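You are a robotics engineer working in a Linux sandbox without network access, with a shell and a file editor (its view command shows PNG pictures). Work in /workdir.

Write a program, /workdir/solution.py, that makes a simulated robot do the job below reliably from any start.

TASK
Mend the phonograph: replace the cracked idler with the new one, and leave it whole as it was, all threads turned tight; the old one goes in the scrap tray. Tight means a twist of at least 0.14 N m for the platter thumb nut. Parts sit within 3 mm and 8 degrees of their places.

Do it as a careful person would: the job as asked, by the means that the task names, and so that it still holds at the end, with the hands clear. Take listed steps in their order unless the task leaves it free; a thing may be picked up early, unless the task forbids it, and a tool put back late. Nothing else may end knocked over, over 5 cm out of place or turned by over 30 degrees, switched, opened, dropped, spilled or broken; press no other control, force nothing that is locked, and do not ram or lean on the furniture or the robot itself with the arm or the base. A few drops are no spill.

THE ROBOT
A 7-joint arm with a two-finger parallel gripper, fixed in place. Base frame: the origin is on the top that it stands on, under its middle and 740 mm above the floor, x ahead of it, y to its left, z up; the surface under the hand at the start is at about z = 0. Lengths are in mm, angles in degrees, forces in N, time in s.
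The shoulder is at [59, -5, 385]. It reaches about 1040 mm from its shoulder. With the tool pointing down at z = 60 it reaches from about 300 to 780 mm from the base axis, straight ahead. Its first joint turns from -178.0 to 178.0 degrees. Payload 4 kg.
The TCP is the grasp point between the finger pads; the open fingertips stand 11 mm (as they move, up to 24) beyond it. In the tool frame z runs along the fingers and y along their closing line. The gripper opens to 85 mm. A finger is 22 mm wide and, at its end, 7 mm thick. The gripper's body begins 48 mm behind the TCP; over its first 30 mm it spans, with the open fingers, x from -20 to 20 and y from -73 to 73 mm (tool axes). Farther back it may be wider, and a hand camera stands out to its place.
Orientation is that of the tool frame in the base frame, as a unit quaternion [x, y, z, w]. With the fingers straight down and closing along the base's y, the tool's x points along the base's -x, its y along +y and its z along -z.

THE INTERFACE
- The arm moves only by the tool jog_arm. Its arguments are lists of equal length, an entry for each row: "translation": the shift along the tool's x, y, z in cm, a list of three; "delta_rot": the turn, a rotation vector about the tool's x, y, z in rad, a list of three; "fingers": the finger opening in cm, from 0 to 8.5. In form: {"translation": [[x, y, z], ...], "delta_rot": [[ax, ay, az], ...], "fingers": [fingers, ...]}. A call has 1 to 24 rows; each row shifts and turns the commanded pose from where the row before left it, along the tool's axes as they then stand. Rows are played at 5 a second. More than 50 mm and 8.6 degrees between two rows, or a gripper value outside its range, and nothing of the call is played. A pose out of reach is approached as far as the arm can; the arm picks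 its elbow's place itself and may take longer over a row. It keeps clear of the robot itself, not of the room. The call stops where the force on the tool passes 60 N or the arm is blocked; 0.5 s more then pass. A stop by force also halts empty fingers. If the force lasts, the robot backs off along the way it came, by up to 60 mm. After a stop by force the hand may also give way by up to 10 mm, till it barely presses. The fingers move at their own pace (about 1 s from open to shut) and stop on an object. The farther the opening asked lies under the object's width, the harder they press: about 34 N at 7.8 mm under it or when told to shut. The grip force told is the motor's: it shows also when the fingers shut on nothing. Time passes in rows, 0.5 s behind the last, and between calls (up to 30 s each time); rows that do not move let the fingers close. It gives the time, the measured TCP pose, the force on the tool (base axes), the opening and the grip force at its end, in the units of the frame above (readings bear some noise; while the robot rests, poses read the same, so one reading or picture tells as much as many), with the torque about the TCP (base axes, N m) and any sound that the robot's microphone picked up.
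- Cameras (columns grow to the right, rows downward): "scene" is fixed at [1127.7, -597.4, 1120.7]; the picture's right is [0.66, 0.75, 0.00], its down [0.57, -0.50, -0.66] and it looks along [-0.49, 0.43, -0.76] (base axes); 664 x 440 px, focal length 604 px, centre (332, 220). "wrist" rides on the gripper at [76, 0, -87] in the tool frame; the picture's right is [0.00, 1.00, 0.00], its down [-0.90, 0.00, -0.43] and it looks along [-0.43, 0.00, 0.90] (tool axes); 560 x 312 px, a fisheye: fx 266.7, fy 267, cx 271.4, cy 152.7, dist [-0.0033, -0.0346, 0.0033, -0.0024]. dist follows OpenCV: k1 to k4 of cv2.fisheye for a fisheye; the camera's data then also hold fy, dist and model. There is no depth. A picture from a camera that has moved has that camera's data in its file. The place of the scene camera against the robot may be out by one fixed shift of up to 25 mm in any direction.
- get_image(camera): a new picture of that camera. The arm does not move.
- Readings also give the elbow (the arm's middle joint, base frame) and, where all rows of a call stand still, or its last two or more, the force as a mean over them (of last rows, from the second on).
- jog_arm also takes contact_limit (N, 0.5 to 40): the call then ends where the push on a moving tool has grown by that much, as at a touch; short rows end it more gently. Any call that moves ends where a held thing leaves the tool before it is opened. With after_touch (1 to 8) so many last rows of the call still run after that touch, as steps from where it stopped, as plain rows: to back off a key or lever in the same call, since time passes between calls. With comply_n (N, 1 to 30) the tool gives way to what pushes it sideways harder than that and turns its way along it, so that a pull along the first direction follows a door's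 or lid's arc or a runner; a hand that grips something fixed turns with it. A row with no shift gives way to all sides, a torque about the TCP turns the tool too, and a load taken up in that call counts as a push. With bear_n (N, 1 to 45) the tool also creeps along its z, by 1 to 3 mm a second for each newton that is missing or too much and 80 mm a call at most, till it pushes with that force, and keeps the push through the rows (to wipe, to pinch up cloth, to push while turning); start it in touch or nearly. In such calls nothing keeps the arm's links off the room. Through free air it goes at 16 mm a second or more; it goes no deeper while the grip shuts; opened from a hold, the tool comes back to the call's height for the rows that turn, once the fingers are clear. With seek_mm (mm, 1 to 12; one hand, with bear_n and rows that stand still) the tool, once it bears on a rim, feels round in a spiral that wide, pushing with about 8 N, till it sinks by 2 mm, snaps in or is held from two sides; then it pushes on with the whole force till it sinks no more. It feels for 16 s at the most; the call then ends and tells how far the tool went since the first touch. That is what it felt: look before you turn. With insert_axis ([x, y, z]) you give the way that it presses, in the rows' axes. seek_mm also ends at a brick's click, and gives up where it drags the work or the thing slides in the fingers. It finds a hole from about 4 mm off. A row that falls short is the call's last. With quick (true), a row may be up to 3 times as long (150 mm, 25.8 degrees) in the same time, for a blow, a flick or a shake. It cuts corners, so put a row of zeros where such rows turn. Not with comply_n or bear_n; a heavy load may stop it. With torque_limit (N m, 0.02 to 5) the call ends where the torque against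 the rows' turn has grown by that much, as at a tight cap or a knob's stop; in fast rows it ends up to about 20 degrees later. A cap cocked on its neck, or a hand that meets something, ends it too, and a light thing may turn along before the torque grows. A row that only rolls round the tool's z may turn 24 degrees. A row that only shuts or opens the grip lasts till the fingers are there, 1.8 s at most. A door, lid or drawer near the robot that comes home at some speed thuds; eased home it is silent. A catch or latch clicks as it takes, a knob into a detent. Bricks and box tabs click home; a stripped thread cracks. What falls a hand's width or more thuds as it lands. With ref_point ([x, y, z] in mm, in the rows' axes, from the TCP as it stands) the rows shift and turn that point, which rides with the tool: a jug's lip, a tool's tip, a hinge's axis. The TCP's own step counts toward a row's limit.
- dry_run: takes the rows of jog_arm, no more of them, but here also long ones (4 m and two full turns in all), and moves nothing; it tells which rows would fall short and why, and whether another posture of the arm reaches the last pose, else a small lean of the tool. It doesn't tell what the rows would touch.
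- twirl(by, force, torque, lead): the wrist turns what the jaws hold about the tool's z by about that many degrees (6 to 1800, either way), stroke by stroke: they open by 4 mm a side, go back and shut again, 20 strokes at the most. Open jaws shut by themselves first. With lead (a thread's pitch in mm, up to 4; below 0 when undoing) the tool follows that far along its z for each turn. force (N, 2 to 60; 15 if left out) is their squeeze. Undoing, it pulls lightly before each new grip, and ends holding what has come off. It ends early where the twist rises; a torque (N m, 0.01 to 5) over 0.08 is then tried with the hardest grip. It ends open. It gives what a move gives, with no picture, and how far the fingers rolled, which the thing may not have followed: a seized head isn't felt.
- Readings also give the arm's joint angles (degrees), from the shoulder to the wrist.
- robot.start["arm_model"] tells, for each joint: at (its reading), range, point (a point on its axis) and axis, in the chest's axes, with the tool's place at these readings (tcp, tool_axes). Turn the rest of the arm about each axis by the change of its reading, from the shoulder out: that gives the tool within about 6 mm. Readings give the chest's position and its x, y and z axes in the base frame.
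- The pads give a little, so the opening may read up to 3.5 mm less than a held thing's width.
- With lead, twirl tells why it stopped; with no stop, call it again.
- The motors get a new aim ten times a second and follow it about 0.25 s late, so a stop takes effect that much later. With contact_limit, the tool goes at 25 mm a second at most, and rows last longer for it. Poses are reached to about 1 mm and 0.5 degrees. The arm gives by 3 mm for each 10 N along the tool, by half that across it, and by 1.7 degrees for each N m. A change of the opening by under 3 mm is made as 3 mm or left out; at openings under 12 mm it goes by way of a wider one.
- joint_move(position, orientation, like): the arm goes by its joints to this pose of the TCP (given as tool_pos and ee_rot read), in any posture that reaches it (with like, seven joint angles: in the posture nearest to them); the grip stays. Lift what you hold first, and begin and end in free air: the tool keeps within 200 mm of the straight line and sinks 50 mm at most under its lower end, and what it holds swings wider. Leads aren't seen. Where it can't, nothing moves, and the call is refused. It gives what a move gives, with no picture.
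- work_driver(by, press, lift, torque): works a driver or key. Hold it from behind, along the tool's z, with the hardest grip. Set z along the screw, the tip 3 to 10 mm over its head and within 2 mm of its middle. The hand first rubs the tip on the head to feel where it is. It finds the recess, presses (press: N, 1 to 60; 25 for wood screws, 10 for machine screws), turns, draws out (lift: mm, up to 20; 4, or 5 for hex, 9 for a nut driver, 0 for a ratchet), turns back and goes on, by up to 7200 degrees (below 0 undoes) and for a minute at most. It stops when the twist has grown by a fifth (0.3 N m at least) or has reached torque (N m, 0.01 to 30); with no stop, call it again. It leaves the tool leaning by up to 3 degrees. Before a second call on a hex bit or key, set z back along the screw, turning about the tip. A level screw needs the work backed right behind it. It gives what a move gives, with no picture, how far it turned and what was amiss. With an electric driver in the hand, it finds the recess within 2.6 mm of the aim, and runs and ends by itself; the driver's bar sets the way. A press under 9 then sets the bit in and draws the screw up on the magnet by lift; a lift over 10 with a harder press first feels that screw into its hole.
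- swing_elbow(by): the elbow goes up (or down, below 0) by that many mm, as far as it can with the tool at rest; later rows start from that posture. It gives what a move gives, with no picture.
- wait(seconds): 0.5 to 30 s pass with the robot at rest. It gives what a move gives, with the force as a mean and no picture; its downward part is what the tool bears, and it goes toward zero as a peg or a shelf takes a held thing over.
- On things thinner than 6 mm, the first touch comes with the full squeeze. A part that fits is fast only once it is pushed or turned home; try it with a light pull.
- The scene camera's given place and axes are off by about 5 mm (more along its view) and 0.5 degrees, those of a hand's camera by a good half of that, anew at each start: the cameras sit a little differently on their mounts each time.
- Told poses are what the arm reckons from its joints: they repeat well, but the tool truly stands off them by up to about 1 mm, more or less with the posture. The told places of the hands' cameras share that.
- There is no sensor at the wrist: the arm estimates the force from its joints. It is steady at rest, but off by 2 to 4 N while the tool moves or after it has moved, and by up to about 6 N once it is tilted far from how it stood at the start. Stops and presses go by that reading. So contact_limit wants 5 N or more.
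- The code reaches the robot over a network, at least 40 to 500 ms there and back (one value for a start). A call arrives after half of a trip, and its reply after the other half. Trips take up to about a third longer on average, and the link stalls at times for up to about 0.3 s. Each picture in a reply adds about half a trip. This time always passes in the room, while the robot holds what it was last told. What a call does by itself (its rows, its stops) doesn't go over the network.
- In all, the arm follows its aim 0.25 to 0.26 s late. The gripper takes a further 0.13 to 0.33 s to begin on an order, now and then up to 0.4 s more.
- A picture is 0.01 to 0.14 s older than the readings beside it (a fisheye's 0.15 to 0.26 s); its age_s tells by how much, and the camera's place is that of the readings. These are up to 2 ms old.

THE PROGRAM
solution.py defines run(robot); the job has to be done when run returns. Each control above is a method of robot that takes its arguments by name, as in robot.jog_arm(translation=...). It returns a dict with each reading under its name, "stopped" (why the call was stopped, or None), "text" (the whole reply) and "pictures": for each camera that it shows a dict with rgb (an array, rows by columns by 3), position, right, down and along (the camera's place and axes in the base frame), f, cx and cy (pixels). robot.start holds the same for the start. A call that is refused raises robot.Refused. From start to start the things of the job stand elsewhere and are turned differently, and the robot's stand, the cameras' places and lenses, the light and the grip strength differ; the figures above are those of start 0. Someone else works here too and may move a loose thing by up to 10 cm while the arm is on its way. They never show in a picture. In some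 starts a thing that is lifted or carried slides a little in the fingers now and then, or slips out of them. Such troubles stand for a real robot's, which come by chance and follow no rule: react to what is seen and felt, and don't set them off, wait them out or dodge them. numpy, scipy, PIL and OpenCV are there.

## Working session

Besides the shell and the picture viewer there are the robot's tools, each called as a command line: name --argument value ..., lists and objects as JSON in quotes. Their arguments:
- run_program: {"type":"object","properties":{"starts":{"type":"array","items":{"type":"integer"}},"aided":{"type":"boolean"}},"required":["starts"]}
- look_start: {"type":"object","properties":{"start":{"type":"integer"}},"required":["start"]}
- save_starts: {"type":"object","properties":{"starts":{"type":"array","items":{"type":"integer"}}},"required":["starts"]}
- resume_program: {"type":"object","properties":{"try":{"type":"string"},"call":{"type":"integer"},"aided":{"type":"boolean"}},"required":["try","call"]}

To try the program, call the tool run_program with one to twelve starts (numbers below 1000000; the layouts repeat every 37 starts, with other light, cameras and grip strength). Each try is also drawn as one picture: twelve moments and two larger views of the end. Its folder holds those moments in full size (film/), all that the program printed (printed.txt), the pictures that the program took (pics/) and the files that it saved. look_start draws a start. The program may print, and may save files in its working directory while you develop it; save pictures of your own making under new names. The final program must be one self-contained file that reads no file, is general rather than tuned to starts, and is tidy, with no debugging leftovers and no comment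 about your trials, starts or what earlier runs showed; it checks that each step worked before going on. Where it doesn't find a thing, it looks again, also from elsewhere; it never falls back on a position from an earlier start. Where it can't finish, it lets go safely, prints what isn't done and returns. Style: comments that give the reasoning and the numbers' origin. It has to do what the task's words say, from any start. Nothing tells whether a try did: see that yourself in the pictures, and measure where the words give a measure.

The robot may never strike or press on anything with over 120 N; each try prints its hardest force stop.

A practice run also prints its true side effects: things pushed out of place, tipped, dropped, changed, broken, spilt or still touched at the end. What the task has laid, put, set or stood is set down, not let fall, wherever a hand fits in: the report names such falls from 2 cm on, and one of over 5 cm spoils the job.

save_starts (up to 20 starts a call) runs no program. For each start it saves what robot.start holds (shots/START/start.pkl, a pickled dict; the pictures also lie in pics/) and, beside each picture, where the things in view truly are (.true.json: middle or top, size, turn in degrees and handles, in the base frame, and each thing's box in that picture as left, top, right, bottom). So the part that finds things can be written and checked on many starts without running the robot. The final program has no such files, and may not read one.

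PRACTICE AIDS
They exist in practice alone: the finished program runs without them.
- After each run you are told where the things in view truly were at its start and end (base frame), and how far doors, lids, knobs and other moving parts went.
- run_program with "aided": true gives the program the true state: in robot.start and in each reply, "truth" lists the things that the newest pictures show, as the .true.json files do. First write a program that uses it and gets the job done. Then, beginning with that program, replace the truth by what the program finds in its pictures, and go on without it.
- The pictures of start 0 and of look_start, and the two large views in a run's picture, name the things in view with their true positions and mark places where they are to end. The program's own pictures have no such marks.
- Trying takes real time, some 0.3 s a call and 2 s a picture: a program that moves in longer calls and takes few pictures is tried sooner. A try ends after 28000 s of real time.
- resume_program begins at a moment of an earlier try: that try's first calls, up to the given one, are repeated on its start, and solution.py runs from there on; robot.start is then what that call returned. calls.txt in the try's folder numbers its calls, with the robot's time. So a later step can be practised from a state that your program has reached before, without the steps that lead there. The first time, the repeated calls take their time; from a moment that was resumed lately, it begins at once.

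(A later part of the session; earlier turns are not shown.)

run_program --starts '[13,28,33,30,7,21]' --aided true

```text
start 13: the program ran to its end; ended at 767 s after 372 calls; force stops 0; side effects: none; picture: runs/035_start13/film.png
truly, at the start (base frame, mm): phonograph deck middle [485.0, -20.0, 61.0], turned -3.0 degrees; new idler middle [690.0, -208.0, 6.0], turned -45.0 degrees; phonograph platter middle [455.0, -18.0, 87.0], turned -3.0 degrees; platter thumb nut middle [455.0, -18.0, 120.0], turned -3.0 degrees; scrap tray top [833.0, -14.0, 4.0], turned 27.0 degrees
truly, at the end (base frame, mm): phonograph deck middle [486.0, -20.0, 61.0], turned -3.0 degrees; new idler middle [616.0, -214.0, 6.0], turned -153.0 degrees; phonograph platter middle [295.0, -204.0, 24.0], turned 78.0 degrees; idler cap middle [526.0, -220.0, 6.0], turned -108.0 degrees; platter thumb nut middle [566.0, -252.0, 9.0], turned 122.0 degrees; scrap tray top [833.0, -14.0, 4.0], turned 27.0 degrees; scrap tray middle [833.0, -14.0, 11.0], turned 27.0 degrees

start 28: the program ran to its end; ended at 1270 s after 574 calls; force stops 0; side effects: none; picture: runs/035_start28/film.png
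truly, at the start (base frame, mm): phonograph deck middle [461.0, 25.0, 61.0], turned -24.0 degrees; new idler middle [725.0, -132.0, 6.0], turned 14.0 degrees; phonograph platter middle [434.0, 37.0, 87.0], turned -24.0 degrees; platter thumb nut middle [434.0, 37.0, 120.0], turned -24.0 degrees; scrap tray top [767.0, -13.0, 4.0], turned -9.0 degrees
truly, at the end (base frame, mm): phonograph deck middle [461.0, 25.0, 61.0], turned -24.0 degrees; new idler middle [609.0, -153.0, 6.0], turned 34.0 degrees; idler cap middle [661.0, -145.0, 6.0], turned -177.0 degrees; platter thumb nut middle [271.0, 316.0, 9.0], turned 29.0 degrees; cracked idler middle [384.0, 8.0, 69.0], turned -24.0 degrees; scrap tray top [767.0, -13.0, 4.0], turned -9.0 degrees; scrap tray middle [767.0, -13.0, 11.0], turned -9.0 degrees

start 33: the program ran to its end; ended at 818 s after 414 calls; force stops 0; side effects: none; picture: runs/035_start33/film.png
truly, at the start (base frame, mm): phonograph deck middle [434.0, -128.0, 61.0], turned -4.0 degrees; new idler middle [826.0, -277.0, 6.0], turned 162.0 degrees; phonograph platter middle [404.0, -126.0, 87.0], turned -4.0 degrees; platter thumb nut middle [404.0, -126.0, 120.0], turned -4.0 degrees; scrap tray top [741.0, -109.0, 4.0], turned -89.0 degrees; phonograph leaflet middle [589.0, 164.0, 133.0], turned 5.0 degrees
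truly, at the end (base frame, mm): phonograph deck middle [434.0, -128.0, 61.0], turned -4.0 degrees; new idler middle [609.0, -254.0, 6.0], turned 165.0 degrees; phonograph platter middle [190.0, -255.0, 24.0], turned -18.0 degrees; idler cap middle [641.0, -318.0, 6.0], turned -6.0 degrees; platter thumb nut middle [668.0, -272.0, 9.0], turned 123.0 degrees; cracked idler middle [367.0, -170.0, 69.0], turned -4.0 degrees; scrap tray top [741.0, -109.0, 4.0], turned -89.0 degrees; scrap tray middle [741.0, -109.0, 11.0], turned -89.0 degrees; phonograph leaflet middle [589.0, 164.0, 133.0], turned 5.0 degrees

start 30: the program ran to its end; ended at 1002 s after 486 calls; force stops 0; side effects: none; picture: runs/035_start30/film.png
truly, at the start (base frame, mm): phonograph deck middle [444.0, -73.0, 61.0], turned -21.0 degrees; new idler middle [662.0, -254.0, 6.0], turned 177.0 degrees; phonograph platter middle [416.0, -62.0, 87.0], turned -21.0 degrees; platter thumb nut middle [416.0, -62.0, 120.0], turned -21.0 degrees; scrap tray top [736.0, -72.0, 4.0], turned 33.0 degrees; phonograph leaflet middle [547.0, 254.0, 133.0], turned 0.0 degrees; scrap tray middle [736.0, -72.0, 11.0], turned 33.0 degrees
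truly, at the end (base frame, mm): phonograph deck middle [444.0, -73.0, 61.0], turned -21.0 degrees; new idler middle [597.0, -235.0, 6.0], turned 144.0 degrees; phonograph platter middle [836.0, 86.0, 24.0], turned 10.0 degrees; idler cap middle [301.0, -273.0, 6.0], turned 168.0 degrees; platter thumb nut middle [634.0, -220.0, 9.0], turned 115.0 degrees; cracked idler middle [368.0, -95.0, 69.0], turned -21.0 degrees; scrap tray top [736.0, -72.0, 4.0], turned 33.0 degrees; scrap tray middle [736.0, -72.0, 11.0], turned 33.0 degrees

start 7: the program ran to its end; ended at 893 s after 473 calls; force stops 0; side effects: none; picture: runs/035_start7/film.png
truly, at the start (base frame, mm): phonograph deck middle [444.0, -70.0, 61.0], turned 18.0 degrees; new idler middle [833.0, -90.0, 6.0], turned 24.0 degrees; phonograph platter middle [416.0, -79.0, 87.0], turned 18.0 degrees; platter thumb nut middle [416.0, -79.0, 120.0], turned 18.0 degrees; scrap tray top [716.0, -37.0, 4.0], turned -4.0 degrees
truly, at the end (base frame, mm): phonograph deck middle [444.0, -69.0, 61.0], turned 18.0 degrees; new idler middle [496.0, -255.0, 6.0], turned 21.0 degrees; phonograph platter middle [786.0, -201.0, 24.0], turned 89.0 degrees; idler cap middle [543.0, -282.0, 6.0], turned 180.0 degrees; platter thumb nut middle [615.0, -266.0, 9.0], turned 99.0 degrees; cracked idler middle [399.0, -134.0, 69.0], turned 18.0 degrees; scrap tray top [716.0, -37.0, 4.0], turned -4.0 degrees; scrap tray middle [716.0, -37.0, 11.0], turned -4.0 degrees

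start 21: the program ran to its end; ended at 993 s after 530 calls; force stops 0; side effects: none; picture: runs/035_start21/film.png
truly, at the start (base frame, mm): phonograph deck middle [449.0, 98.0, 61.0], turned 10.0 degrees; new idler middle [652.0, -39.0, 6.0], turned -161.0 degrees; phonograph platter middle [419.0, 93.0, 87.0], turned 10.0 degrees; platter thumb nut middle [419.0, 93.0, 120.0], turned 10.0 degrees; scrap tray top [779.0, 84.0, 4.0], turned 21.0 degrees; phonograph leaflet middle [485.0, 371.0, 133.0], turned 0.0 degrees
truly, at the end (base frame, mm): phonograph deck middle [448.0, 98.0, 61.0], turned 10.0 degrees; new idler middle [446.0, -156.0, 6.0], turned -100.0 degrees; phonograph platter middle [766.0, -83.0, 24.0], turned -41.0 degrees; idler cap middle [518.0, -159.0, 6.0], turned -87.0 degrees; platter thumb nut middle [583.0, -127.0, 9.0], turned 90.0 degrees; cracked idler middle [394.0, 41.0, 69.0], turned 10.0 degrees; scrap tray top [779.0, 84.0, 4.0], turned 21.0 degrees; scrap tray middle [779.0, 84.0, 11.0], turned 21.0 degrees
```

```bash
cd /workdir && sed -n 1,480p src/e_job.py
```

```text
# ------------------------------------------------------- looking and handling

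HOVER = 55.0    # from this far back the camera sees a part clear of the fingers
PITCHES = (0, 4, -4, 8, -8, 12, -12, 16, -16, 20, 25, 30, 35, 40, 45)
# The hand as balls (x, y, z in the tool frame; radius): links, camera, wrist.
HAND = ((0, 55, -35, 20), (0, -55, -35, 20), (75, 0, -85, 55), (0, 0, -150, 55))
# The pitches between which a part is tipped over.  The nut and the cap topple from 59
# degrees on, the idler from 77.
SWINGS = {NUT: (45, -23), CAP: (45, -23), NEW_IDLER: (55, -33)}
SWEEP = 140.0   # all of these stay within this radius of the tool's axis


def tilt(axis, heading):
    """The pitch at which the fingers lie along an axis, seen across that heading."""
    return -float(np.degrees(np.arctan2(axis[:2] @ unit(heading), axis[2])))


@dataclass
class Hold:
    part: Thing
    pitch: float
    offset: np.ndarray          # the part's foot in the tool frame
    seen: np.ndarray = None     # the same as the camera saw it when the fingers had shut

    @classmethod
    def plan(cls, part, pitch):
        """A leaning finger's lower corner keeps the height of a straight one's end, and
        the tool's axis crosses the part's 4 mm over its top: the pads then cover most."""
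        tilt = np.radians(abs(pitch))
        crossing = part.height + 4
        from_tips = (crossing - part.tips - 11 * np.sin(tilt)) / np.cos(tilt)
        return cls(part, pitch, np.array([0, 0, tip_reach(part.width) - from_tips])
                   - crossing * tool_frame(0, pitch)[2])

    def tcp(self, foot, heading):
        return foot - tool_frame(heading, self.pitch) @ self.offset


class Handler:
    """Finds things, picks them up, carries them and sets them down."""

    def __init__(self, robot):
        self.robot = robot
        self.arm = Arm(robot)
        eye = View(robot.start["pictures"]["wrist"])
        self.eye_place = (eye.told_position - self.arm.pos) @ self.arm.frame
        self.eye_axes = eye.told_axes @ self.arm.frame
        self.scene = View(robot.start["pictures"]["scene"])
        self.mount, self.gains, self.mat_light = np.zeros(6), np.ones(3), None
        self.places = {}        # where each thing's foot was last seen or set
        self.missed = {}        # the same for things that are no longer there
        self.room = None
        self.stations = []      # points from which the hand camera sees the whole table
        self.kept_free = None   # where the platter is to go
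        self.stances = {}       # the heading and pitch for each part on its pin
        self.hold = None
        self.spindle = self.stud = None

    def seat(self, part):
        return at(self.spindle if part in (DECK, PLATTER, NUT) else self.stud, SEAT[part])

    def seated(self, part):
        return part in self.places and self.places[part][2] > Room.LOW

    def lose(self, thing):
        if thing in self.places:
            self.missed[thing] = self.places.pop(thing)

    # ---- looking

    def look(self):
        """A picture of the hand camera.  The hand's pose is taken from the camera's,
        which is read after the arm has settled."""
        view = View(self.robot.get_image(camera="wrist")["pictures"]["wrist"], self.mount, self.gains)
        frame = view.told_axes.T @ self.eye_axes
        view.hand = (view.told_position - frame @ self.eye_place, frame, self.arm.width)
        keep(self, view)  # DEV
        return view

    def look_round(self, point, rolls=(-144, -72, 0, 72, 144)):
        """Pictures at several rolls of the hand: each shows a band along the closing line."""
        arm, views = self.arm, []
        if arm.wrist_roll() * rolls[0] < 0:
            rolls = rolls[::-1]
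        for roll in rolls:
            arm.move(point, arm.outward(point) + roll, rest=2)
            views.append(self.look())
        return views

    def station(self, place, z=380.0):
        """A point over a place, or as near as the arm gets at that height, which clears
        the 265 mm leaflet."""
        arm = self.arm
        reach = np.clip(np.linalg.norm((place - arm.shoulder)[:2]), 340, 600)
        return at(arm.shoulder[:2] + reach * unit(arm.outward(place)), z)

    def best(self, views, thing, near=None, within=1000):
        """Where a thing scores best in these views, or None."""
        near = at(self.arm.shoulder, 0) if near is None else near
        allowed = self.room.on_table if self.room and thing is not DECK and near[2] < 10 else None
        score, foot = max((spot(v, thing, near, within, allowed) for v in views), key=lambda hit: hit[0])
        log("best", thing.name, score, foot)  # DEV
        return foot if score > 0.62 else None

    def find_mark(self, views, part, near, within):
        """The best score for a small part's mark on all that it can rest on, and its foot."""
        room, step = self.room, max(1.5, part.radius / 8)
        heights = room.heights(part)
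        free = np.all([room.distance(foot) > (thing.width + part.radius) / 2 for thing, foot in self.places.items()
                       if thing not in (part, TRAY)], axis=0)
        if part is NUT and TRAY in self.places:
            # The tray's inner corners look a little like the nut.
            free = free * np.where(room.distance(self.places[TRAY]) < TRAY.radius + 5, 0.4, 1)
        # Table or tray; mat or plate, whose edge it may overhang; round its own seat, where
        # the bare pin looks a little like the cap.
        off_pin = room.distance(self.seat(part))
        grounds = [(0, free * room.top * (heights <= room.LOW)),
                   *((z, free * ndimage.binary_dilation(heights == z, iterations=2))
                     for z in (MAT.height, room.PLATE, SEAT[PLATTER] + MAT.height)),
                   (SEAT[part], (off_pin < 24) * np.where((part is CAP) & (off_pin < 8), 0.3, 1))]
        hits = [(0, near)]
        for z, ground in grounds:
            feet = grid(near, within, step, z)
            weights = room.read(ground, feet)
            if weights.any():
                scores = part.mark.scores(views, feet, step, room.hides) * weights
                hits.append((scores.max(), feet.reshape(-1, 3)[scores.argmax()]))
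        log("marks", part.name, *[x for hit in hits[1:] for x in hit])  # DEV
        return max(hits, key=lambda hit: hit[0])

    def find(self, views, thing, near, within):
        """A thing's likeliest score, foot and axis.  A score of 1 is the least to go by."""
        if thing is PLATTER:
            pose = fallen_platter(views, near, self.mat_light)
            if pose and pose[0][2] > 8:
                return 2, *pose
        elif thing.mark:
            score, foot = self.find_mark(views, thing, near, within)
            if score > 1:
                # The fit's lean scatters by up to 15 degrees on an idler that lies flat.
                pose = (foot, UP) if thing in (NUT, CAP) else idler_pose(views, thing, foot)
                return score, *(pose if 0.4 < pose[1][2] < np.cos(np.radians(15)) else (foot, UP))
        foot = self.best(views, thing, at(near, 0), within)
        return (0 if foot is None else 1 if thing.mark else 2), foot, UP

    def search(self, thing):
        """Look for a thing round its last place, then from the stations.  A part that may
        have fallen is fetched into the open, so that it ends on the table in any case."""
        arm, room = self.arm, self.room
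        self.lose(thing)
        points, hits = list(self.stations), []
        if thing in self.missed:
            # From 230 mm up the cap is still 14 pixels wide.
            reach = room.distance(arm.shoulder)
            free = (room.leeway > SWEEP) & (reach > 340) & (reach < 700)
            points.insert(0, at(room.points[free][room.distance(self.missed[thing])[free].argmin()], 230))
        self.rise(max(200 - arm.aim[2], 0))
        self.open(OPEN)
        self.untwist()
        for point in points:
            self.travel(point, arm.outward(point) + arm.wrist_roll())
            hits.append(self.find(self.look_round(point), thing, point, 1.6 * point[2]))
            if hits[-1][0] > 1.4:
                break
        score, foot, axis = max(hits, key=lambda hit: hit[0])
        log("found", thing.name, score, foot, axis)  # DEV
        if score < 1 and thing is CAP:
            # Back on its stud, it does not show against the new idler's bright face.
            foot = self.seat(CAP)
        elif score < 1:
            raise Trouble(f"the {thing.name} is not to be seen")
        if thing.mark or foot[2] > 0:
            self.salvage(thing, foot, axis)
        else:
            self.places[thing] = foot

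    def hover(self, part, foot, heading, pitch):
        """Go where the open fingers point at a part, and look."""
        self.open(part.width + 16)
        self.untwist()
        self.travel(Hold.plan(part, pitch).tcp(foot, heading) - HOVER * tool_frame(heading, pitch)[:, 2],
                    heading, pitch)
        return self.look()

    def measure(self, view, thing, near):
        """A thing's place by its rims (None: not there), and whether the view was
        straight enough and the fit good enough to work by it."""
        foot, share = fit_rims(view, thing.rims, near)
        if share < 0.8:
            found = self.best([view], thing, near, 110)
            if found is None:
                return None, False
            foot, share = fit_rims(view, thing.rims, found)
        log("measure", thing.name, foot, share, "last", near, "tcp", self.arm.pos, self.arm.reply["joint angles"])  # DEV
        return foot, share > 0.55 and np.linalg.norm(foot - near) < 8

    def locate(self, part, pitch=None):
        """Hover over a part on the table and measure its place; returns the stance."""
        for _ in range(5):
            if part not in self.places:
                self.search(part)
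            last = self.places[part]
            stance = self.stance(part, last, pitch)
            foot, sure = self.measure(self.hover(part, last, *stance), part, last)
            if foot is None:
                self.search(part)
                continue
            self.places[part] = foot
            if sure:
                return stance
            if np.linalg.norm(foot - last) < 5:
                # It is there, but leans or is partly hidden: fetch it into the open.
                self.salvage(part, foot, UP)
        raise Trouble(f"the {part.name} cannot be made out")

    # ---- planning

    def stance(self, part, foot, pitch=None, headings=None, axis=UP, lean_cost=60):
        """The heading and pitch that reach a part with the most room for the hand.  The
        pitch counts from the part's axis, which has to lean along the heading."""
        arm, room = self.arm, self.room
        outward = arm.outward(foot)
        span = part.width / 2 + 12
        balls = np.array([(0, y, z, 10) for y in (-span, span) for z in (15, -10)] + list(HAND), float)
        heights = room.heights(part)
        near = (room.distance(foot) < 220) & (heights > foot[2] + part.tips + 2)
        columns = np.r_[np.c_[room.points[near][:, :2], heights[near]], [[0, 0, 0]]]
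        options = []
        for heading in outward + np.arange(-135, 136, 15) if headings is None else headings:
            for lean in PITCHES if pitch is None else [pitch]:
                tool_pitch = lean + tilt(axis, heading)
                frame = tool_frame(heading, tool_pitch)
                tcp = foot - frame @ Hold.plan(part, lean).offset
                if all(arm.reaches(tcp + up * UP, heading, tool_pitch) for up in (0, 80)):
                    centres = tcp + balls[:, :3] @ frame.T
                    gaps = centres[:, None] - columns
                    gaps[..., 2] = np.maximum(gaps[..., 2], 0)
                    gaps = np.linalg.norm(gaps, axis=-1).min(1) - balls[:, 3]
                    # The camera also has to stay off the table.
                    gaps[-2] = min(gaps[-2], centres[-2, 2] - 25)
                    cost = (abs(wrap(heading - outward)) + lean_cost * abs(lean)
                            + 30 * abs(tilt(axis, heading + 90)) + np.sum(np.maximum(20 - gaps, 0) ** 2))
                    options.append((cost, heading, lean))
        if not options:
            raise OutOfReach(f"the {part.name} is out of reach")
        return min(options)[1:]

    def parking(self, part, near, pitches, shunned=()):
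        """Bare table near a place, with room for the hand, in reach at these pitches and
        by a way that is wide enough.  Nearer than 340 mm the wrist stands straight."""
        arm, room = self.arm, self.room
        free = ndimage.distance_transform_edt(room.heights(part) == 0) * room.STEP
        reach = room.distance(arm.shoulder)
        cost = (room.distance(near) + 5 * np.maximum(part.radius + 65 - free, 0)
                + 3 * np.maximum(SWEEP + 10 - room.leeway, 0) + 10 * np.maximum(340 - reach, 0))
        for place in shunned:
            cost += 1000 * (room.distance(place) < 2 * part.radius + 12)
        # The robot's mast stands behind its shoulder.
        usable = (free > part.radius + 12) & (reach > 275) & (reach < 830) & (room.points[..., 0] > 80)
        if part is not PLATTER and self.seated(PLATTER):
            cost += 10 * np.maximum(PLATTER.radius + 80 - room.distance(self.kept_free), 0)
        width = min(part.radius + 15, room.read(room.leeway, near))
        for foot in room.points[usable][np.argsort(cost[usable])]:
            poses = [(Hold.plan(part, p).tcp(foot, heading), heading, p)
                     for p in pitches for heading in [arm.outward(foot) + 135 * (p < 0)]]
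            if (all(arm.reaches(tcp + up * UP, *rest) for tcp, *rest in poses for up in (0, 130))
                    and room.read(room.leeway, self.route(near[:2], foot[:2])).min() >= width):
                return foot
        raise Trouble(f"there is no room for the {part.name}")

    def turning_place(self, part, near):
        """The place and heading with the most room to tip a part over, and the least gap
        round the hand there.  It swings across the line of reach: along it, the wrist
        would pass through straight."""
        arm, room = self.arm, self.room
        heights, reach = room.heights(part), room.distance(arm.shoulder)
        free = ndimage.distance_transform_edt(heights == 0) * room.STEP
        usable = (reach > 340) & (reach < 700) & (free > part.radius + 25)
        feet = room.points[usable]
        heights[room.open_side(self.scene.position)] = 0
        azimuths = np.degrees(np.arctan2(*(feet - arm.shoulder).T[1::-1]))
        headings = azimuths + np.c_[[-120, -105, -90, -75, 75, 90, 105, 120]]
        gaps = np.full(headings.shape, 30.0)
        for pitch in SWINGS[part]:
            for x, y, z, radius in (*HAND, (0, 0, -230, 50), (0, 0, -arm.hand_length, 60)):
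                ahead, left, up = tool_frame(0, pitch) @ [x, y, z - tip_reach(part.width)]
                free = ndimage.distance_transform_edt(heights <= max(up - radius, 0)) * room.STEP
                centres = feet[:, :2] + np.moveaxis(ahead * unit(headings) + left * unit(headings + 90), 0, -1)
                gaps = np.minimum(gaps, room.read(free, centres) - radius)
        cost = room.distance(near)[usable] - 30 * gaps + 4 * np.maximum(430 - reach[usable], 0)
        for way, cell in zip(*np.unravel_index(np.argsort(cost + 1000 * (gaps < 0), axis=None), cost.shape)):
            if all(arm.reaches(at(feet[cell], z), headings[way, cell], pitch)
                   for z in (20, 100) for pitch in SWINGS[part]):
                log("turning place", feet[cell], headings[way, cell] - azimuths[cell], gaps[way, cell])  # DEV
                return feet[cell], headings[way, cell], gaps[way, cell]
        raise Trouble(f"there is no room for the {part.name}")

    def route(self, start, goal, under=None):
        """A way with one bend: off tall things, within the arm's ring of reach, and
        rather round what is `under` than over it."""
        room, shoulder = self.room, self.arm.shoulder[:2]
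        bends = grid((start + goal) / 2, 240, 20, 0).reshape(-1, 1, 3)[..., :2]
        shares = np.linspace(0, 1, 60)[:, None]
        ways = np.concatenate([start + shares * (bends - start), bends + shares * (goal - bends)], 1)
        reach = np.linalg.norm(ways - shoulder, axis=-1)
        ends = reach[0, [0, -1]]
        tight = (np.maximum(SWEEP - room.read(room.leeway, ways), 0) / 20) ** 2
        beyond = np.maximum(min(300, *ends) - reach, 0) + np.maximum(reach - max(680, *ends), 0)
        steps = np.linalg.norm(np.diff(ways, axis=1), axis=-1)
        over = 0 if under is None else room.read(under, ways) / 40
        cost = (steps * (1 + tight + beyond + over)[:, 1:]).sum(1)
        return ways[np.argmin(cost + 0.01 * np.ptp(steps, axis=1))]

    # ---- moving

    def open(self, opening):
        if self.arm.fingers != opening:
            self.arm.set_fingers(opening)

    def travel(self, goal, heading, pitch=0.0):
        """Go to a pose over the table, no higher than what lies on the way demands."""
        arm, room, hold = self.arm, self.room, self.hold
        path = [goal]
        if np.linalg.norm((goal - arm.aim)[:2]) > 25:
            heights = room.heights(hold and hold.part)
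            # A load passes 14 mm over things and bare fingers 25, with 20 mm to spare
            # sideways.  The links and the camera are wider, but ride higher.
            radius, drop = (hold.part.radius, hold.offset[2] + 14) if hold else (45, 50)
            under = room.highest(heights, radius + 20)
            way = self.route(arm.aim[:2], goal[:2], under if hold else None)
            lean = max(np.radians(abs(pitch)), np.linalg.norm(split_frame(arm.aim_frame)[1]))
            need = np.max([room.read(under, way) + drop + 10 * lean,
                           room.read(room.highest(heights, 90), way) + 5 + 50 * lean,
                           room.read(room.highest(heights, SWEEP), way) - 20 + 110 * lean], axis=0)
            if max(arm.aim[2], goal[2]) > room.TALL:
                need[room.read(room.leeway, way) < 85] = room.TALL + 10
            # Rise once and sink once; rows cut corners, so each step is widened by one row.
            need = np.minimum(np.maximum.accumulate(need), np.maximum.accumulate(need[::-1])[::-1])
            floor = min(arm.aim[2], goal[2]) if hold else np.linspace(arm.aim[2], goal[2], len(way))
            path = [*np.c_[way, np.maximum(need, floor)], goal]
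        arm.move(path, heading, pitch, step=15 if hold else 30, rest=2)

    def rise(self, by, **options):
        self.arm.move(self.arm.aim + by * UP, **options)

    def untwist(self):
        """Changing the posture swings the hand wide, so that is done high up."""
        arm = self.arm
        if arm.twisted():
            arm.follow(at(arm.aim, 380))
            arm.unfold(self.station(arm.aim))

    # ---- holding

    def held_foot(self):
        return self.arm.pos + self.arm.frame @ self.hold.offset

    def holds(self, part):
        return abs(self.arm.width - part.width) < 2.5

    def empty(self):
        """Whichever way a part has turned in the fingers, it is 11 mm thick at least."""
        return not 6 < self.arm.width < self.hold.part.width + 6

    def check_hold(self):
        if self.empty():
            raise Trouble(f"the {self.hold.part.name} slipped out of the fingers")

    def seen_in_hand(self, view, sunk=0.0):
        tcp, frame, _ = view.hand
        foot, share = fit_rims(view, self.hold.part.rims, tcp + frame @ self.hold.offset - sunk * UP)
        return (foot + sunk * UP - tcp) @ frame, share

    def check_slide(self):
        """A part that stays put reads the same within 1 mm.  One that has sunk in the
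        fingers does so when it is sought that much lower, and is still true to its pin.
        After any other slide it has to be taken afresh."""
        view, hold = self.look(), self.hold
        fits = [(np.linalg.norm(seen - hold.seen), sunk) for sunk in range(12)
                for seen, share in [self.seen_in_hand(view, sunk)] if share > 0.55]
        shift, sunk = min(fits, default=(np.inf, 0))
        log("in hand", shift, sunk, len(fits))  # DEV
        if shift > 1.3:
            raise Trouble(f"the {hold.part.name} slid in the fingers")
        hold.offset -= sunk * self.arm.frame[2]

    def reach_down(self, part, heading, pitch):
        """From the hover, put the open fingers round the part just measured."""
        if not self.arm.follow(Hold.plan(part, pitch).tcp(self.places[part], heading), step=5, contact_limit=8):
            self.lose(part)
            raise Trouble(f"the fingers met something on their way to the {part.name}")

    def close_on(self, part, heading, pitch):
        arm = self.arm
        self.reach_down(part, heading, pitch)
        arm.set_fingers(0)
        log("grip", part.name, arm.pos, arm.width, arm.force, arm.reply["grip_force"])  # DEV
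        if not self.holds(part):
            self.lose(part)
            raise Trouble(f"the fingers missed the {part.name}")
        # Closing centres the part between the pads, or the hand on the part.
        arm.resync()
        self.hold = Hold(part, pitch, arm.frame.T @ (self.places[part] - arm.pos) * [1, 0, 1])
        self.hold.seen = self.seen_in_hand(self.look())[0]

    def lift_clear(self):
        """Straight up till the held part is 12 mm over whatever stands beneath it."""
        room, foot = self.room, self.held_foot()
        beneath = room.read(room.highest(room.heights(self.hold.part), self.hold.part.radius + 5), foot)
        self.rise(max(beneath + 12 - foot[2], 5), step=5)
        self.check_hold()

    def carry(self, foot, heading):
        self.travel(self.hold.tcp(foot, heading), heading, self.hold.pitch)
        self.check_hold()

    def lower(self, z, limit=6):
        """Let the held part down till it touches or its foot is at z; returns its height."""
        arm = self.arm
        arm.follow(arm.aim + [0, 0, z - self.held_foot()[2]], step=2.5, contact_limit=limit)
        log("lower", self.hold.part.name, self.held_foot(), arm.force, arm.width, arm.reply["stopped"])  # DEV
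        self.check_hold()
        return self.held_foot()[2]

    def let_go(self, z, spare=16):
        """Leave the held part where it is, resting at height z."""
        part = self.hold.part
        self.places[part] = at(self.held_foot(), z)
        self.hold = None
        self.open(part.width + spare)
        self.rise(HOVER)

    def park(self, *pitches):
        """Set the held part on the table, where it can be taken at these pitches too."""
        part, pitch = self.hold.part, self.hold.pitch
        near, shunned, before = self.held_foot(), [], 0
        for _ in range(3):
            foot = self.parking(part, near, (pitch, *pitches), shunned)
            self.carry(foot + [0, 0, 25], self.stance(part, foot, pitch)[0])
            touch = self.lower(-5)
            # The part may have sunk in the fingers.  The lowest loose thing is 11 mm high:
            # a touch from there up means one is in the way, unless it comes twice alike.
            if touch < 10.5 or abs(touch - before) < 3:
                return self.let_go(0)
            before = touch
            shunned.append(foot)
            self.rise(25)
        raise Trouble(f"no free place takes the {part.name}")

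    def pick(self, part, pitch=None):
        """Pick a part off the table; with `pitch`, so that it is upright at that pitch."""
        try:
            stance = self.locate(part, pitch)
        except OutOfReach:
            if pitch is None:
                raise
            # Too far out for that pitch: take it as the arm can, and set it nearer.
            self.pick(part)
            self.park(pitch)
            stance = self.locate(part, pitch)
        self.close_on(part, *stance)
        self.rise(25, step=10)
        self.check_hold()

    # ---- fallen parts

    def ease_to(self, tcp):
        """Go to a place that is known to some 3 mm only; at a touch, draw back a little."""
        arm = self.arm
        way = tcp - arm.aim
        if not arm.follow(tcp, step=3, contact_limit=6):
            arm.move(arm.aim - 2.5 * way / np.linalg.norm(way))

    def salvage(self, part, foot, axis):
        """Take a part from where it has fallen and set it on the table.  Beside a wall the
        fingers do well to lean; the platter's place, though, was chosen for one pitch."""
        arm = self.arm
        self.lose(part)
```

```bash
cd /workdir && sed -n 481,961p src/e_job.py
```

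```text
        self.missed[part] = foot
        try:
            heading, pitch = self.stance(part, foot, self.stances[PLATTER][1] if part is PLATTER else None,
                                         axis=axis, lean_cost=12)
        except OutOfReach:
            heading, pitch = self.stance(part, foot, axis=axis)
        hold, lean = Hold.plan(part, pitch), pitch + tilt(axis, heading)
        frame = tool_frame(heading, lean)
        tcp = foot - frame @ hold.offset
        self.open(part.width + 16)
        self.travel(tcp - HOVER * frame[:, 2], heading, lean)
        self.look()  # DEV
        self.ease_to(tcp)
        arm.set_fingers(0)
        log("salvage", part.name, foot, axis, heading - arm.outward(foot), pitch, lean, "short", (tcp - arm.pos) @ frame[:, 2], arm.width)  # DEV
        arm.resync()
        self.hold = hold
        self.check_hold()
        self.lift_clear()
        arm.move(arm.aim, heading, pitch)
        self.stow()

    def stow(self):
        """Set down a part that is held anyhow; one that is to be fitted, right way up."""
        arm, part = self.arm, self.hold.part
        if part not in SWINGS:
            return self.park()
        foot, heading, gap = self.turning_place(part, self.held_foot())
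        # A part that lay on its side is now held by its ends or across them.  Either way
        # it is put down with its axis along the heading.
        across = heading - 90 * np.sign(wrap(heading - arm.outward(foot)))
        self.carry(foot + 25 * UP, across if arm.width < part.width - 3 else heading)
        self.lower(-5)
        self.let_go(0)
        self.lose(part)
        for _ in range(6):
            self.untwist()
            self.travel(at(foot, 130), arm.outward(foot))
            views = self.look_round(arm.aim, (-110, 0, 110))
            score, seen, _ = self.find(views, part, foot, 60)
            foot = seen if score >= 1 else foot
            # Closing across the heading, the fingers measure its height if it lies.
            self.open(part.width + 16)
            tcp = Hold.plan(part, 0).tcp(foot, across)
            self.travel(tcp + 45 * UP, across)
            self.ease_to(tcp)
            arm.set_fingers(0)
            width = arm.width
            log("probe", score, foot, arm.width)  # DEV
            self.open(part.width + 12)
            self.rise(HOVER)
            lying = width < part.width - 3
            if not lying and not upside_down(views, part, foot):
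                self.places[part] = foot
                return
            if width < 6 or gap < -5:
                break
            self.tip_over(part, foot, heading, lying)
        raise Trouble(f"the {part.name} does not come to stand upright")

    def tip_over(self, part, foot, heading, lying):
        """Turn a part by a quarter: the fingers' lower corners take it and swing it past
        its point of balance, and it falls the rest."""
        arm, (take, leave) = self.arm, SWINGS[part]
        first, last, tip = tool_frame(heading, take), tool_frame(heading, leave), tip_reach(part.width)
        middle = foot + (part.radius if lying else part.height / 2) * UP
        start = foot + 1.5 * UP - first @ [-11, 0, tip]
        end = at(foot - last @ first.T @ (middle - start), 1.5 - last[2] @ [11, 0, tip])
        arm.move(start + 60 * UP, heading, take)
        arm.move(start + 5 * UP)
        self.ease_to(start)
        arm.set_fingers(0)
        log("tip over", arm.pos - start, arm.width, arm.reply["joint angles"])  # DEV
        self.hold = Hold(part, take, first.T @ (foot - start))
        self.check_hold()
        self.rise(part.radius)
        arm.move(end + part.radius * UP, heading, leave)
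        self.ease_to(end)
        log("tipped", arm.pos - end, arm.width, arm.reply["joint angles"])  # DEV
        self.hold = None
        self.open(part.width + 12)
        self.rise(HOVER)


# -------------------------------------------------------------------- the job

STROKE = 280.0  # degrees of the nut for each grip; the last joint has 350
THREAD = 6.0    # the nut runs six turns of 1 mm from where its thread catches
TIGHT = 0.14    # N m, from the task


class Job(Handler):
    """The steps of the repair."""

    def survey(self):
        """Find the phonograph, calibrate the hand camera on it, and map the table."""
        arm = self.arm
        self.room = None
        deck = self.best([self.scene], DECK)
        arm.move(at(arm.pos, max(arm.pos[2], 380)))
        arm.unfold(self.station(arm.pos if deck is None else deck))
        if deck is None:
            deck = self.best(self.look_round(arm.aim), DECK)
        if deck is None:
            raise Trouble("the phonograph is not to be seen")
        over = self.station(deck)
        views = self.look_round(over)
        deck = self.best(views, DECK, deck, 200)
        if deck is None:
            raise Trouble("the phonograph is not to be seen from above")
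        mat = mat_colour(views, deck)
        self.gains, self.mat_light = self.gains * (mat.mean() - 5) / (mat - 5), lightness(mat)
        self.mount, deck, _ = calibrate(views, deck)
        close = (self.look_round(at(deck, 230), (-120, 0, 120))
                 + self.look_round(at(deck, 170), (-90, 0, 90)))
        self.mount, self.spindle, share = calibrate(views + close, deck)
        log("calibrated", self.mount[:3], np.degrees(self.mount[3:]), self.spindle, share, self.gains)  # DEV
        if share < 0.7:
            raise Trouble("the platter's outline does not fit")
        for view in views:
            view.gains = self.gains
        for thing in (DECK, PLATTER, NUT):
            self.places[thing] = self.seat(thing)

        # The table runs on beyond what this station shows: look again from its other end.
        room = Room(views, self.places)
        reach = room.distance(arm.shoulder)
        ends = (650, 900) if room.read(reach, self.spindle) < 500 else (200, 450)
        other = self.station(room.points[(room.fixed == 0) & (reach > ends[0]) & (reach < ends[1])].mean(0))
        arm.move(at(arm.aim, 310))
        views += self.look_round(other)
        self.stations = [over, other]
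        for thing in (TRAY, NEW_IDLER):
            foot = self.best(views, thing)
            if foot is not None:
                self.places[thing] = foot
            self.room = Room(views, self.places)
        dump_room(self)  # DEV
        self.stances[NUT] = arm.outward(self.spindle), 0
        self.plan_platter()

    def plan_platter(self):
        """The platter is hardest to find room for; held at a pitch it goes farther out."""
        for pitch in (0, 4, 8, 12, 16):
            try:
                self.kept_free = self.parking(PLATTER, self.seat(PLATTER), [pitch])
                self.stances[PLATTER] = self.stance(PLATTER, self.seat(PLATTER), pitch)
                return
            except Trouble:
                continue
        raise Trouble("there is no room for the platter")

    # ---- parts on their pins

    def sight_seat(self, part):
        """Hover over a part's seat and measure its pin anew on the wheel that is on it."""
        wheel = DECK if part in (PLATTER, NUT) else OLD_IDLER if self.seated(OLD_IDLER) else NEW_IDLER
        near = self.seat(wheel)
        for _ in range(3):
            foot, sure = self.measure(self.hover(part, at(near, SEAT[part]), *self.stances[part]), wheel, near)
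            if sure:
                setattr(self, "spindle" if wheel is DECK else "stud", foot[:2])
                return
            near = near if foot is None else foot
        raise Trouble(f"the seat of the {part.name} cannot be made out")

    def strain(self, way, done):
        """Pull (1) or push (-1) along a pin till `done` or 48 N.  The arm bends aside
        under such a load, by 0.15 mm for each newton; up to 3 mm of that are taken out
        step by step.  Far out the arm is soft, and may need 30 mm of lead."""
        arm = self.arm
        rest, z, aside = arm.force, arm.pos[2], np.zeros(2)
        for _ in range(30):
            load = arm.force - rest
            if abs(load[2]) > 48:
                break
            shift = np.clip(aside + 0.15 * load[:2], -3, 3) - aside
            aside += shift
            arm.follow(arm.aim + at(shift, 1.5 * way))
            log("strain", arm.pos, arm.force, arm.width)  # DEV
            if done(arm.pos[2] - z):
                return True
        return False

    def feel_top(self, xy, z, heading, pitch):
        """Touch a top expected at z with the shut fingertips; returns its height."""
        arm = self.arm
        self.open(0)
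        tips = tip_reach(0) * tool_frame(heading, pitch)[:, 2]
        arm.move(at(xy, z + 12) - tips, heading, pitch, rest=1)
        arm.follow(arm.aim - [0, 0, 17], step=2, contact_limit=6)
        log("top", arm.pos + tips, arm.force, arm.reply["stopped"])  # DEV
        return (arm.pos + tips)[2]

    def take_off(self, part):
        """Take a part off its pin."""
        self.sight_seat(part)
        self.places[part] = self.seat(part)
        if part is NUT:
            self.unscrew()
        else:
            self.close_on(part, *self.stances[part])
        if part is CAP and not self.strain(1, lambda moved: moved > 3):
            raise Trouble("the cap does not come off")
        self.lift_clear()

    def put_on(self, part, rest, play, roll=0):
        """Fetch a part and slide it over its pin till its foot is `rest` over the seat."""
        arm = self.arm
        if self.seated(part):
            self.clear_away(part)
        heading, pitch = self.stances[part]
        heading += roll
        self.pick(part, pitch)
        seat = self.seat(part)
        self.carry(seat + [0, 0, ON_TOP[part] + 14], heading)
        if not self.holds(part):
            raise Trouble(f"the {part.name} has turned in the fingers")
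        # The bare steel cap does not stand out against the idler; its snap tells later.
        if part is not CAP:
            self.check_slide()
        mark("fit " + part.name, self)  # DEV
        arm.move(self.hold.tcp(seat + [0, 0, ON_TOP[part] + 5], heading), rest=1)
        goal = seat[2] + rest
        for attempt in range(3):
            if attempt:
                # It rests on the pin's tip or on a shoulder: feel round for the way down.
                arm.follow(arm.aim, rest=2, bear_n=8, seek_mm=5, insert_axis=(-arm.frame[2]).tolist())
            if self.lower(goal - 3, 8) < goal + play:
                return
        raise Trouble(f"the {part.name} does not go on")

    # ---- the thumb nut

    def stroke(self, turn, height):
        """Take the nut afresh at that height over its seat and turn it by that many
        degrees, anticlockwise if positive."""
        arm = self.arm
        self.open(NUT.width + 10)
        arm.roll_to(-turn / 2)
        heading = arm.outward(self.spindle) - turn / 2
        arm.move(Hold.plan(NUT, 0).tcp(self.seat(NUT) + [0, 0, height], heading), heading)
        arm.set_fingers(0)
        if not self.holds(NUT):
            raise Trouble("the fingers missed the thumb nut")
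        arm.roll_to(turn / 2)
        log("stroke", arm.pos, arm.force, arm.twist, arm.width, arm.reply["grip_force"], arm.reply["time_s"])  # DEV

    def comes_away(self):
        """Try the nut with a light pull.  The arm's own give is under 3 mm at that."""
        arm = self.arm
        low, before = arm.aim, arm.pos[2]
        arm.follow(low + [0, 0, 12], step=1.5, contact_limit=7)
        if arm.pos[2] - before > 7:
            return True
        arm.move(low)
        return False

    def unscrew(self):
        self.reach_down(NUT, *self.stances[NUT])
        for count in range(1, 15):
            self.stroke(STROKE, min(count * STROKE / 360, THREAD))
            if self.comes_away():
                self.hold = Hold.plan(NUT, 0)
                return
        raise Trouble("the thumb nut does not come off")

    def twist_held(self):
        """The twist that the nut stands while the fingers slip round it.  The reading
        ripples by 0.15 N m every 23 degrees of roll, so it is averaged over two ripples
        and set against the same rolls with open fingers."""
        arm, means = self.arm, []
        for opening in (NUT.width + 10, 0):
            self.open(NUT.width + 10)
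            arm.roll_to(28)
            self.open(opening)
            readings = []
            for roll in np.linspace(23, -19.2, 12):
                arm.roll_to(roll)
                readings.append(arm.twist)
            means.append(np.mean(readings))
            log("twists", np.array(readings))  # DEV
        log("twist held", means[1] - means[0])  # DEV
        return means[1] - means[0]

    # ---- the steps; each may be begun again after a trouble

    def clear_away(self, part):
        if self.seated(part):
            self.take_off(part)
            self.park()
        self.locate(part)

    def find_stud(self):
        point = at(self.spindle, 200)
        self.travel(point, self.arm.outward(point))
        foot = self.best(self.look_round(point, (-45, 45)), OLD_IDLER, at(self.spindle, SEAT[OLD_IDLER]), 85)
        if foot is None:
            raise Trouble("the cracked idler is not to be seen")
        self.stud = foot[:2]
        self.places[OLD_IDLER], self.places[CAP] = self.seat(OLD_IDLER), self.seat(CAP)
        # The fingers close across the line to the spindle, clear of it and of the motor's shaft.
        inward = bearing(self.spindle - self.stud) + 10
        stance = self.stance(OLD_IDLER, foot, headings=(inward, inward + 180))
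        self.stances.update(dict.fromkeys((OLD_IDLER, NEW_IDLER, CAP), stance))
        log("stud", self.stud, stance)  # DEV

    def scrapped(self):
        """Its middle can lie 25 to 43 mm from the tray's, by the direction."""
        return (TRAY in self.places and OLD_IDLER in self.places
                and np.linalg.norm((self.places[OLD_IDLER] - self.places[TRAY])[:2]) < 45)

    def scrap_old_idler(self):
        if TRAY not in self.places:
            self.search(TRAY)
        if self.scrapped():
            return
        if self.seated(OLD_IDLER):
            self.take_off(OLD_IDLER)
        else:
            self.pick(OLD_IDLER)
        for _ in range(3):
            tray = self.places[TRAY]
            heading, pitch = self.stance(OLD_IDLER, at(tray, 4))
            # A lean of 16 degrees leaves the idler's middle 6 mm to settle.
            if abs(pitch - self.hold.pitch) > 16:
                self.park(pitch)
                self.pick(OLD_IDLER, pitch)
            self.hold.pitch = pitch
            # From a little way back the held idler does not hide the tray.
            self.carry(at(tray[:2] - 35 * unit(heading), 50), heading)
            self.places[TRAY] = self.sight_tray()
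            if np.linalg.norm(self.places[TRAY] - tray) < 20:
                break
        self.carry(at(self.places[TRAY], 32), heading)
        # The tray's floor is 4 mm over the table, its rim 22.
        if not 1.5 < self.lower(-2) < 16:
            raise Trouble("the cracked idler does not meet the tray's floor")
        self.let_go(0, spare=9)
        self.rise(50, rest=2)
        self.places[TRAY] = self.sight_tray()
        if not self.scrapped():
            raise Trouble("the cracked idler is not in the tray")

    def sight_tray(self):
        foot = self.best([self.look()], TRAY, self.places[TRAY], 130)
        if foot is None:
            self.lose(TRAY)
            raise Trouble("the scrap tray has gone from its place")
        return foot

    def fit_new_idler(self):
        # Off centre it hangs 11 mm high, far more than it can have slid unseen.
        self.put_on(NEW_IDLER, rest=0, play=5)
        self.let_go(SEAT[NEW_IDLER])
        stud = self.stud
        self.sight_seat(NEW_IDLER)
        # Seen at a slant, an idler that sits high seems shifted by half its height.
        if np.linalg.norm(self.stud - stud) > 3:
            self.stud = stud
            raise Trouble("the new idler is not down on its stud")

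    def fit_cap(self):
        arm = self.arm
        snaps = arm.snaps
        self.put_on(CAP, rest=1.5, play=3)
        self.let_go(SEAT[CAP])
        # The fingertips press it home: the pads alone hold only some 20 N along them.
        top = SEAT[CAP] + CAP.height
        self.feel_top(self.stud, top, *self.stances[CAP])
        over = arm.aim + [0, 0, 6]
        snapped = self.strain(-1, lambda moved: arm.snaps > snaps)
        arm.move(over)
        home = self.feel_top(self.stud, top, *self.stances[CAP])
        self.rise(HOVER)
        self.look()  # DEV
        if not snapped or abs(home - top) > 3:
            self.lose(CAP)
            raise Trouble("the cap does not snap home")

    def fit_platter(self):
        # Off centre it jams 14 mm high or more.
        self.put_on(PLATTER, rest=0, play=7)
        self.let_go(SEAT[PLATTER])
        self.sight_seat(NUT)

    def start_nut(self):
        arm = self.arm
        self.put_on(NUT, rest=THREAD + 0.5, play=2.5, roll=STROKE / 2 - 5)
        self.rise(-1)
        arm.roll_to(-STROKE / 2)
        if self.comes_away():
            raise Trouble("the thumb nut's thread does not catch")
        self.places[NUT], self.hold = self.seat(NUT), None
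        self.open(NUT.width + 10)

    def tighten_nut(self):
        """Run the nut down till the fingers slip on it, at about 0.25 N m."""
        arm = self.arm
        height = THREAD - STROKE / 360
        for _ in range(12):
            height -= STROKE / 360
            self.stroke(-STROKE, max(height, 0))
            if height < 0 and self.twist_held() > TIGHT:
                break
        else:
            raise Trouble("the thumb nut does not get tight")
        self.open(NUT.width + 10)
        self.rise(25)
        top = SEAT[NUT] + NUT.height
        felt = self.feel_top(self.spindle, top, split_frame(arm.frame)[0], 0)
        self.rise(HOVER)
        if felt > top + 2:
            raise Trouble("the thumb nut is tight before it is down")

    # ---- troubles

    def free_hand(self):
        """After a trouble: set down what is still held, or find what was lost."""
        arm, hold = self.arm, self.hold
        arm.resync()
        if hold and not self.empty():
            self.lift_clear()
            return self.stow()
        if hold:
            self.places[hold.part], self.hold = self.held_foot(), None
        self.open(min(arm.width + 16, OPEN))
        self.rise(np.clip(200 - arm.aim[2], 0, HOVER))
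        if hold:
            self.search(hold.part)

    def perform(self, step):
        for attempt in range(7):
            try:
                if attempt:
                    self.free_hand()
                step()
                return True
            except Trouble as trouble:
                print("Trouble:", trouble)
                log("TROUBLE", trouble); mark("trouble", self); self.look()  # DEV
        return False

    def withdraw(self):
        """Leave the hand empty, open and well over everything.  A part that cannot be
        parked is let down where it is."""
        for attempt in range(3):
            try:
                if self.hold and not self.empty():
                    if attempt:
                        self.let_go(self.lower(-5))
                    else:
                        self.free_hand()
                self.open(min(self.arm.width + 16, OPEN))
                self.rise(np.clip(250 - self.arm.aim[2], 0, 120))
                return self.open(OPEN)
            except Trouble as trouble:
                print("Trouble:", trouble)


def run(robot):
    job = Job(robot)
    steps = [("look over the table", job.survey),
             ("take off the thumb nut", lambda: job.clear_away(NUT)),
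             ("take off the platter", lambda: job.clear_away(PLATTER)),
             ("find the cracked idler", job.find_stud),
             ("take off the cap", lambda: job.clear_away(CAP)),
             ("scrap the cracked idler", job.scrap_old_idler),
             ("fit the new idler", job.fit_new_idler),
             ("fit the cap", job.fit_cap),
             ("fit the platter", job.fit_platter),
             ("start the thumb nut", job.start_nut),
             ("tighten the thumb nut", job.tighten_nut)]
    while steps:
        mark(steps[0][0], job)  # DEV
        if not job.perform(steps[0][1]):
            break
        steps.pop(0)
    job.withdraw()
    job.look()  # DEV
    print("Not done: " + ", ".join(name for name, _ in steps) if steps else "The phonograph is mended.")
```

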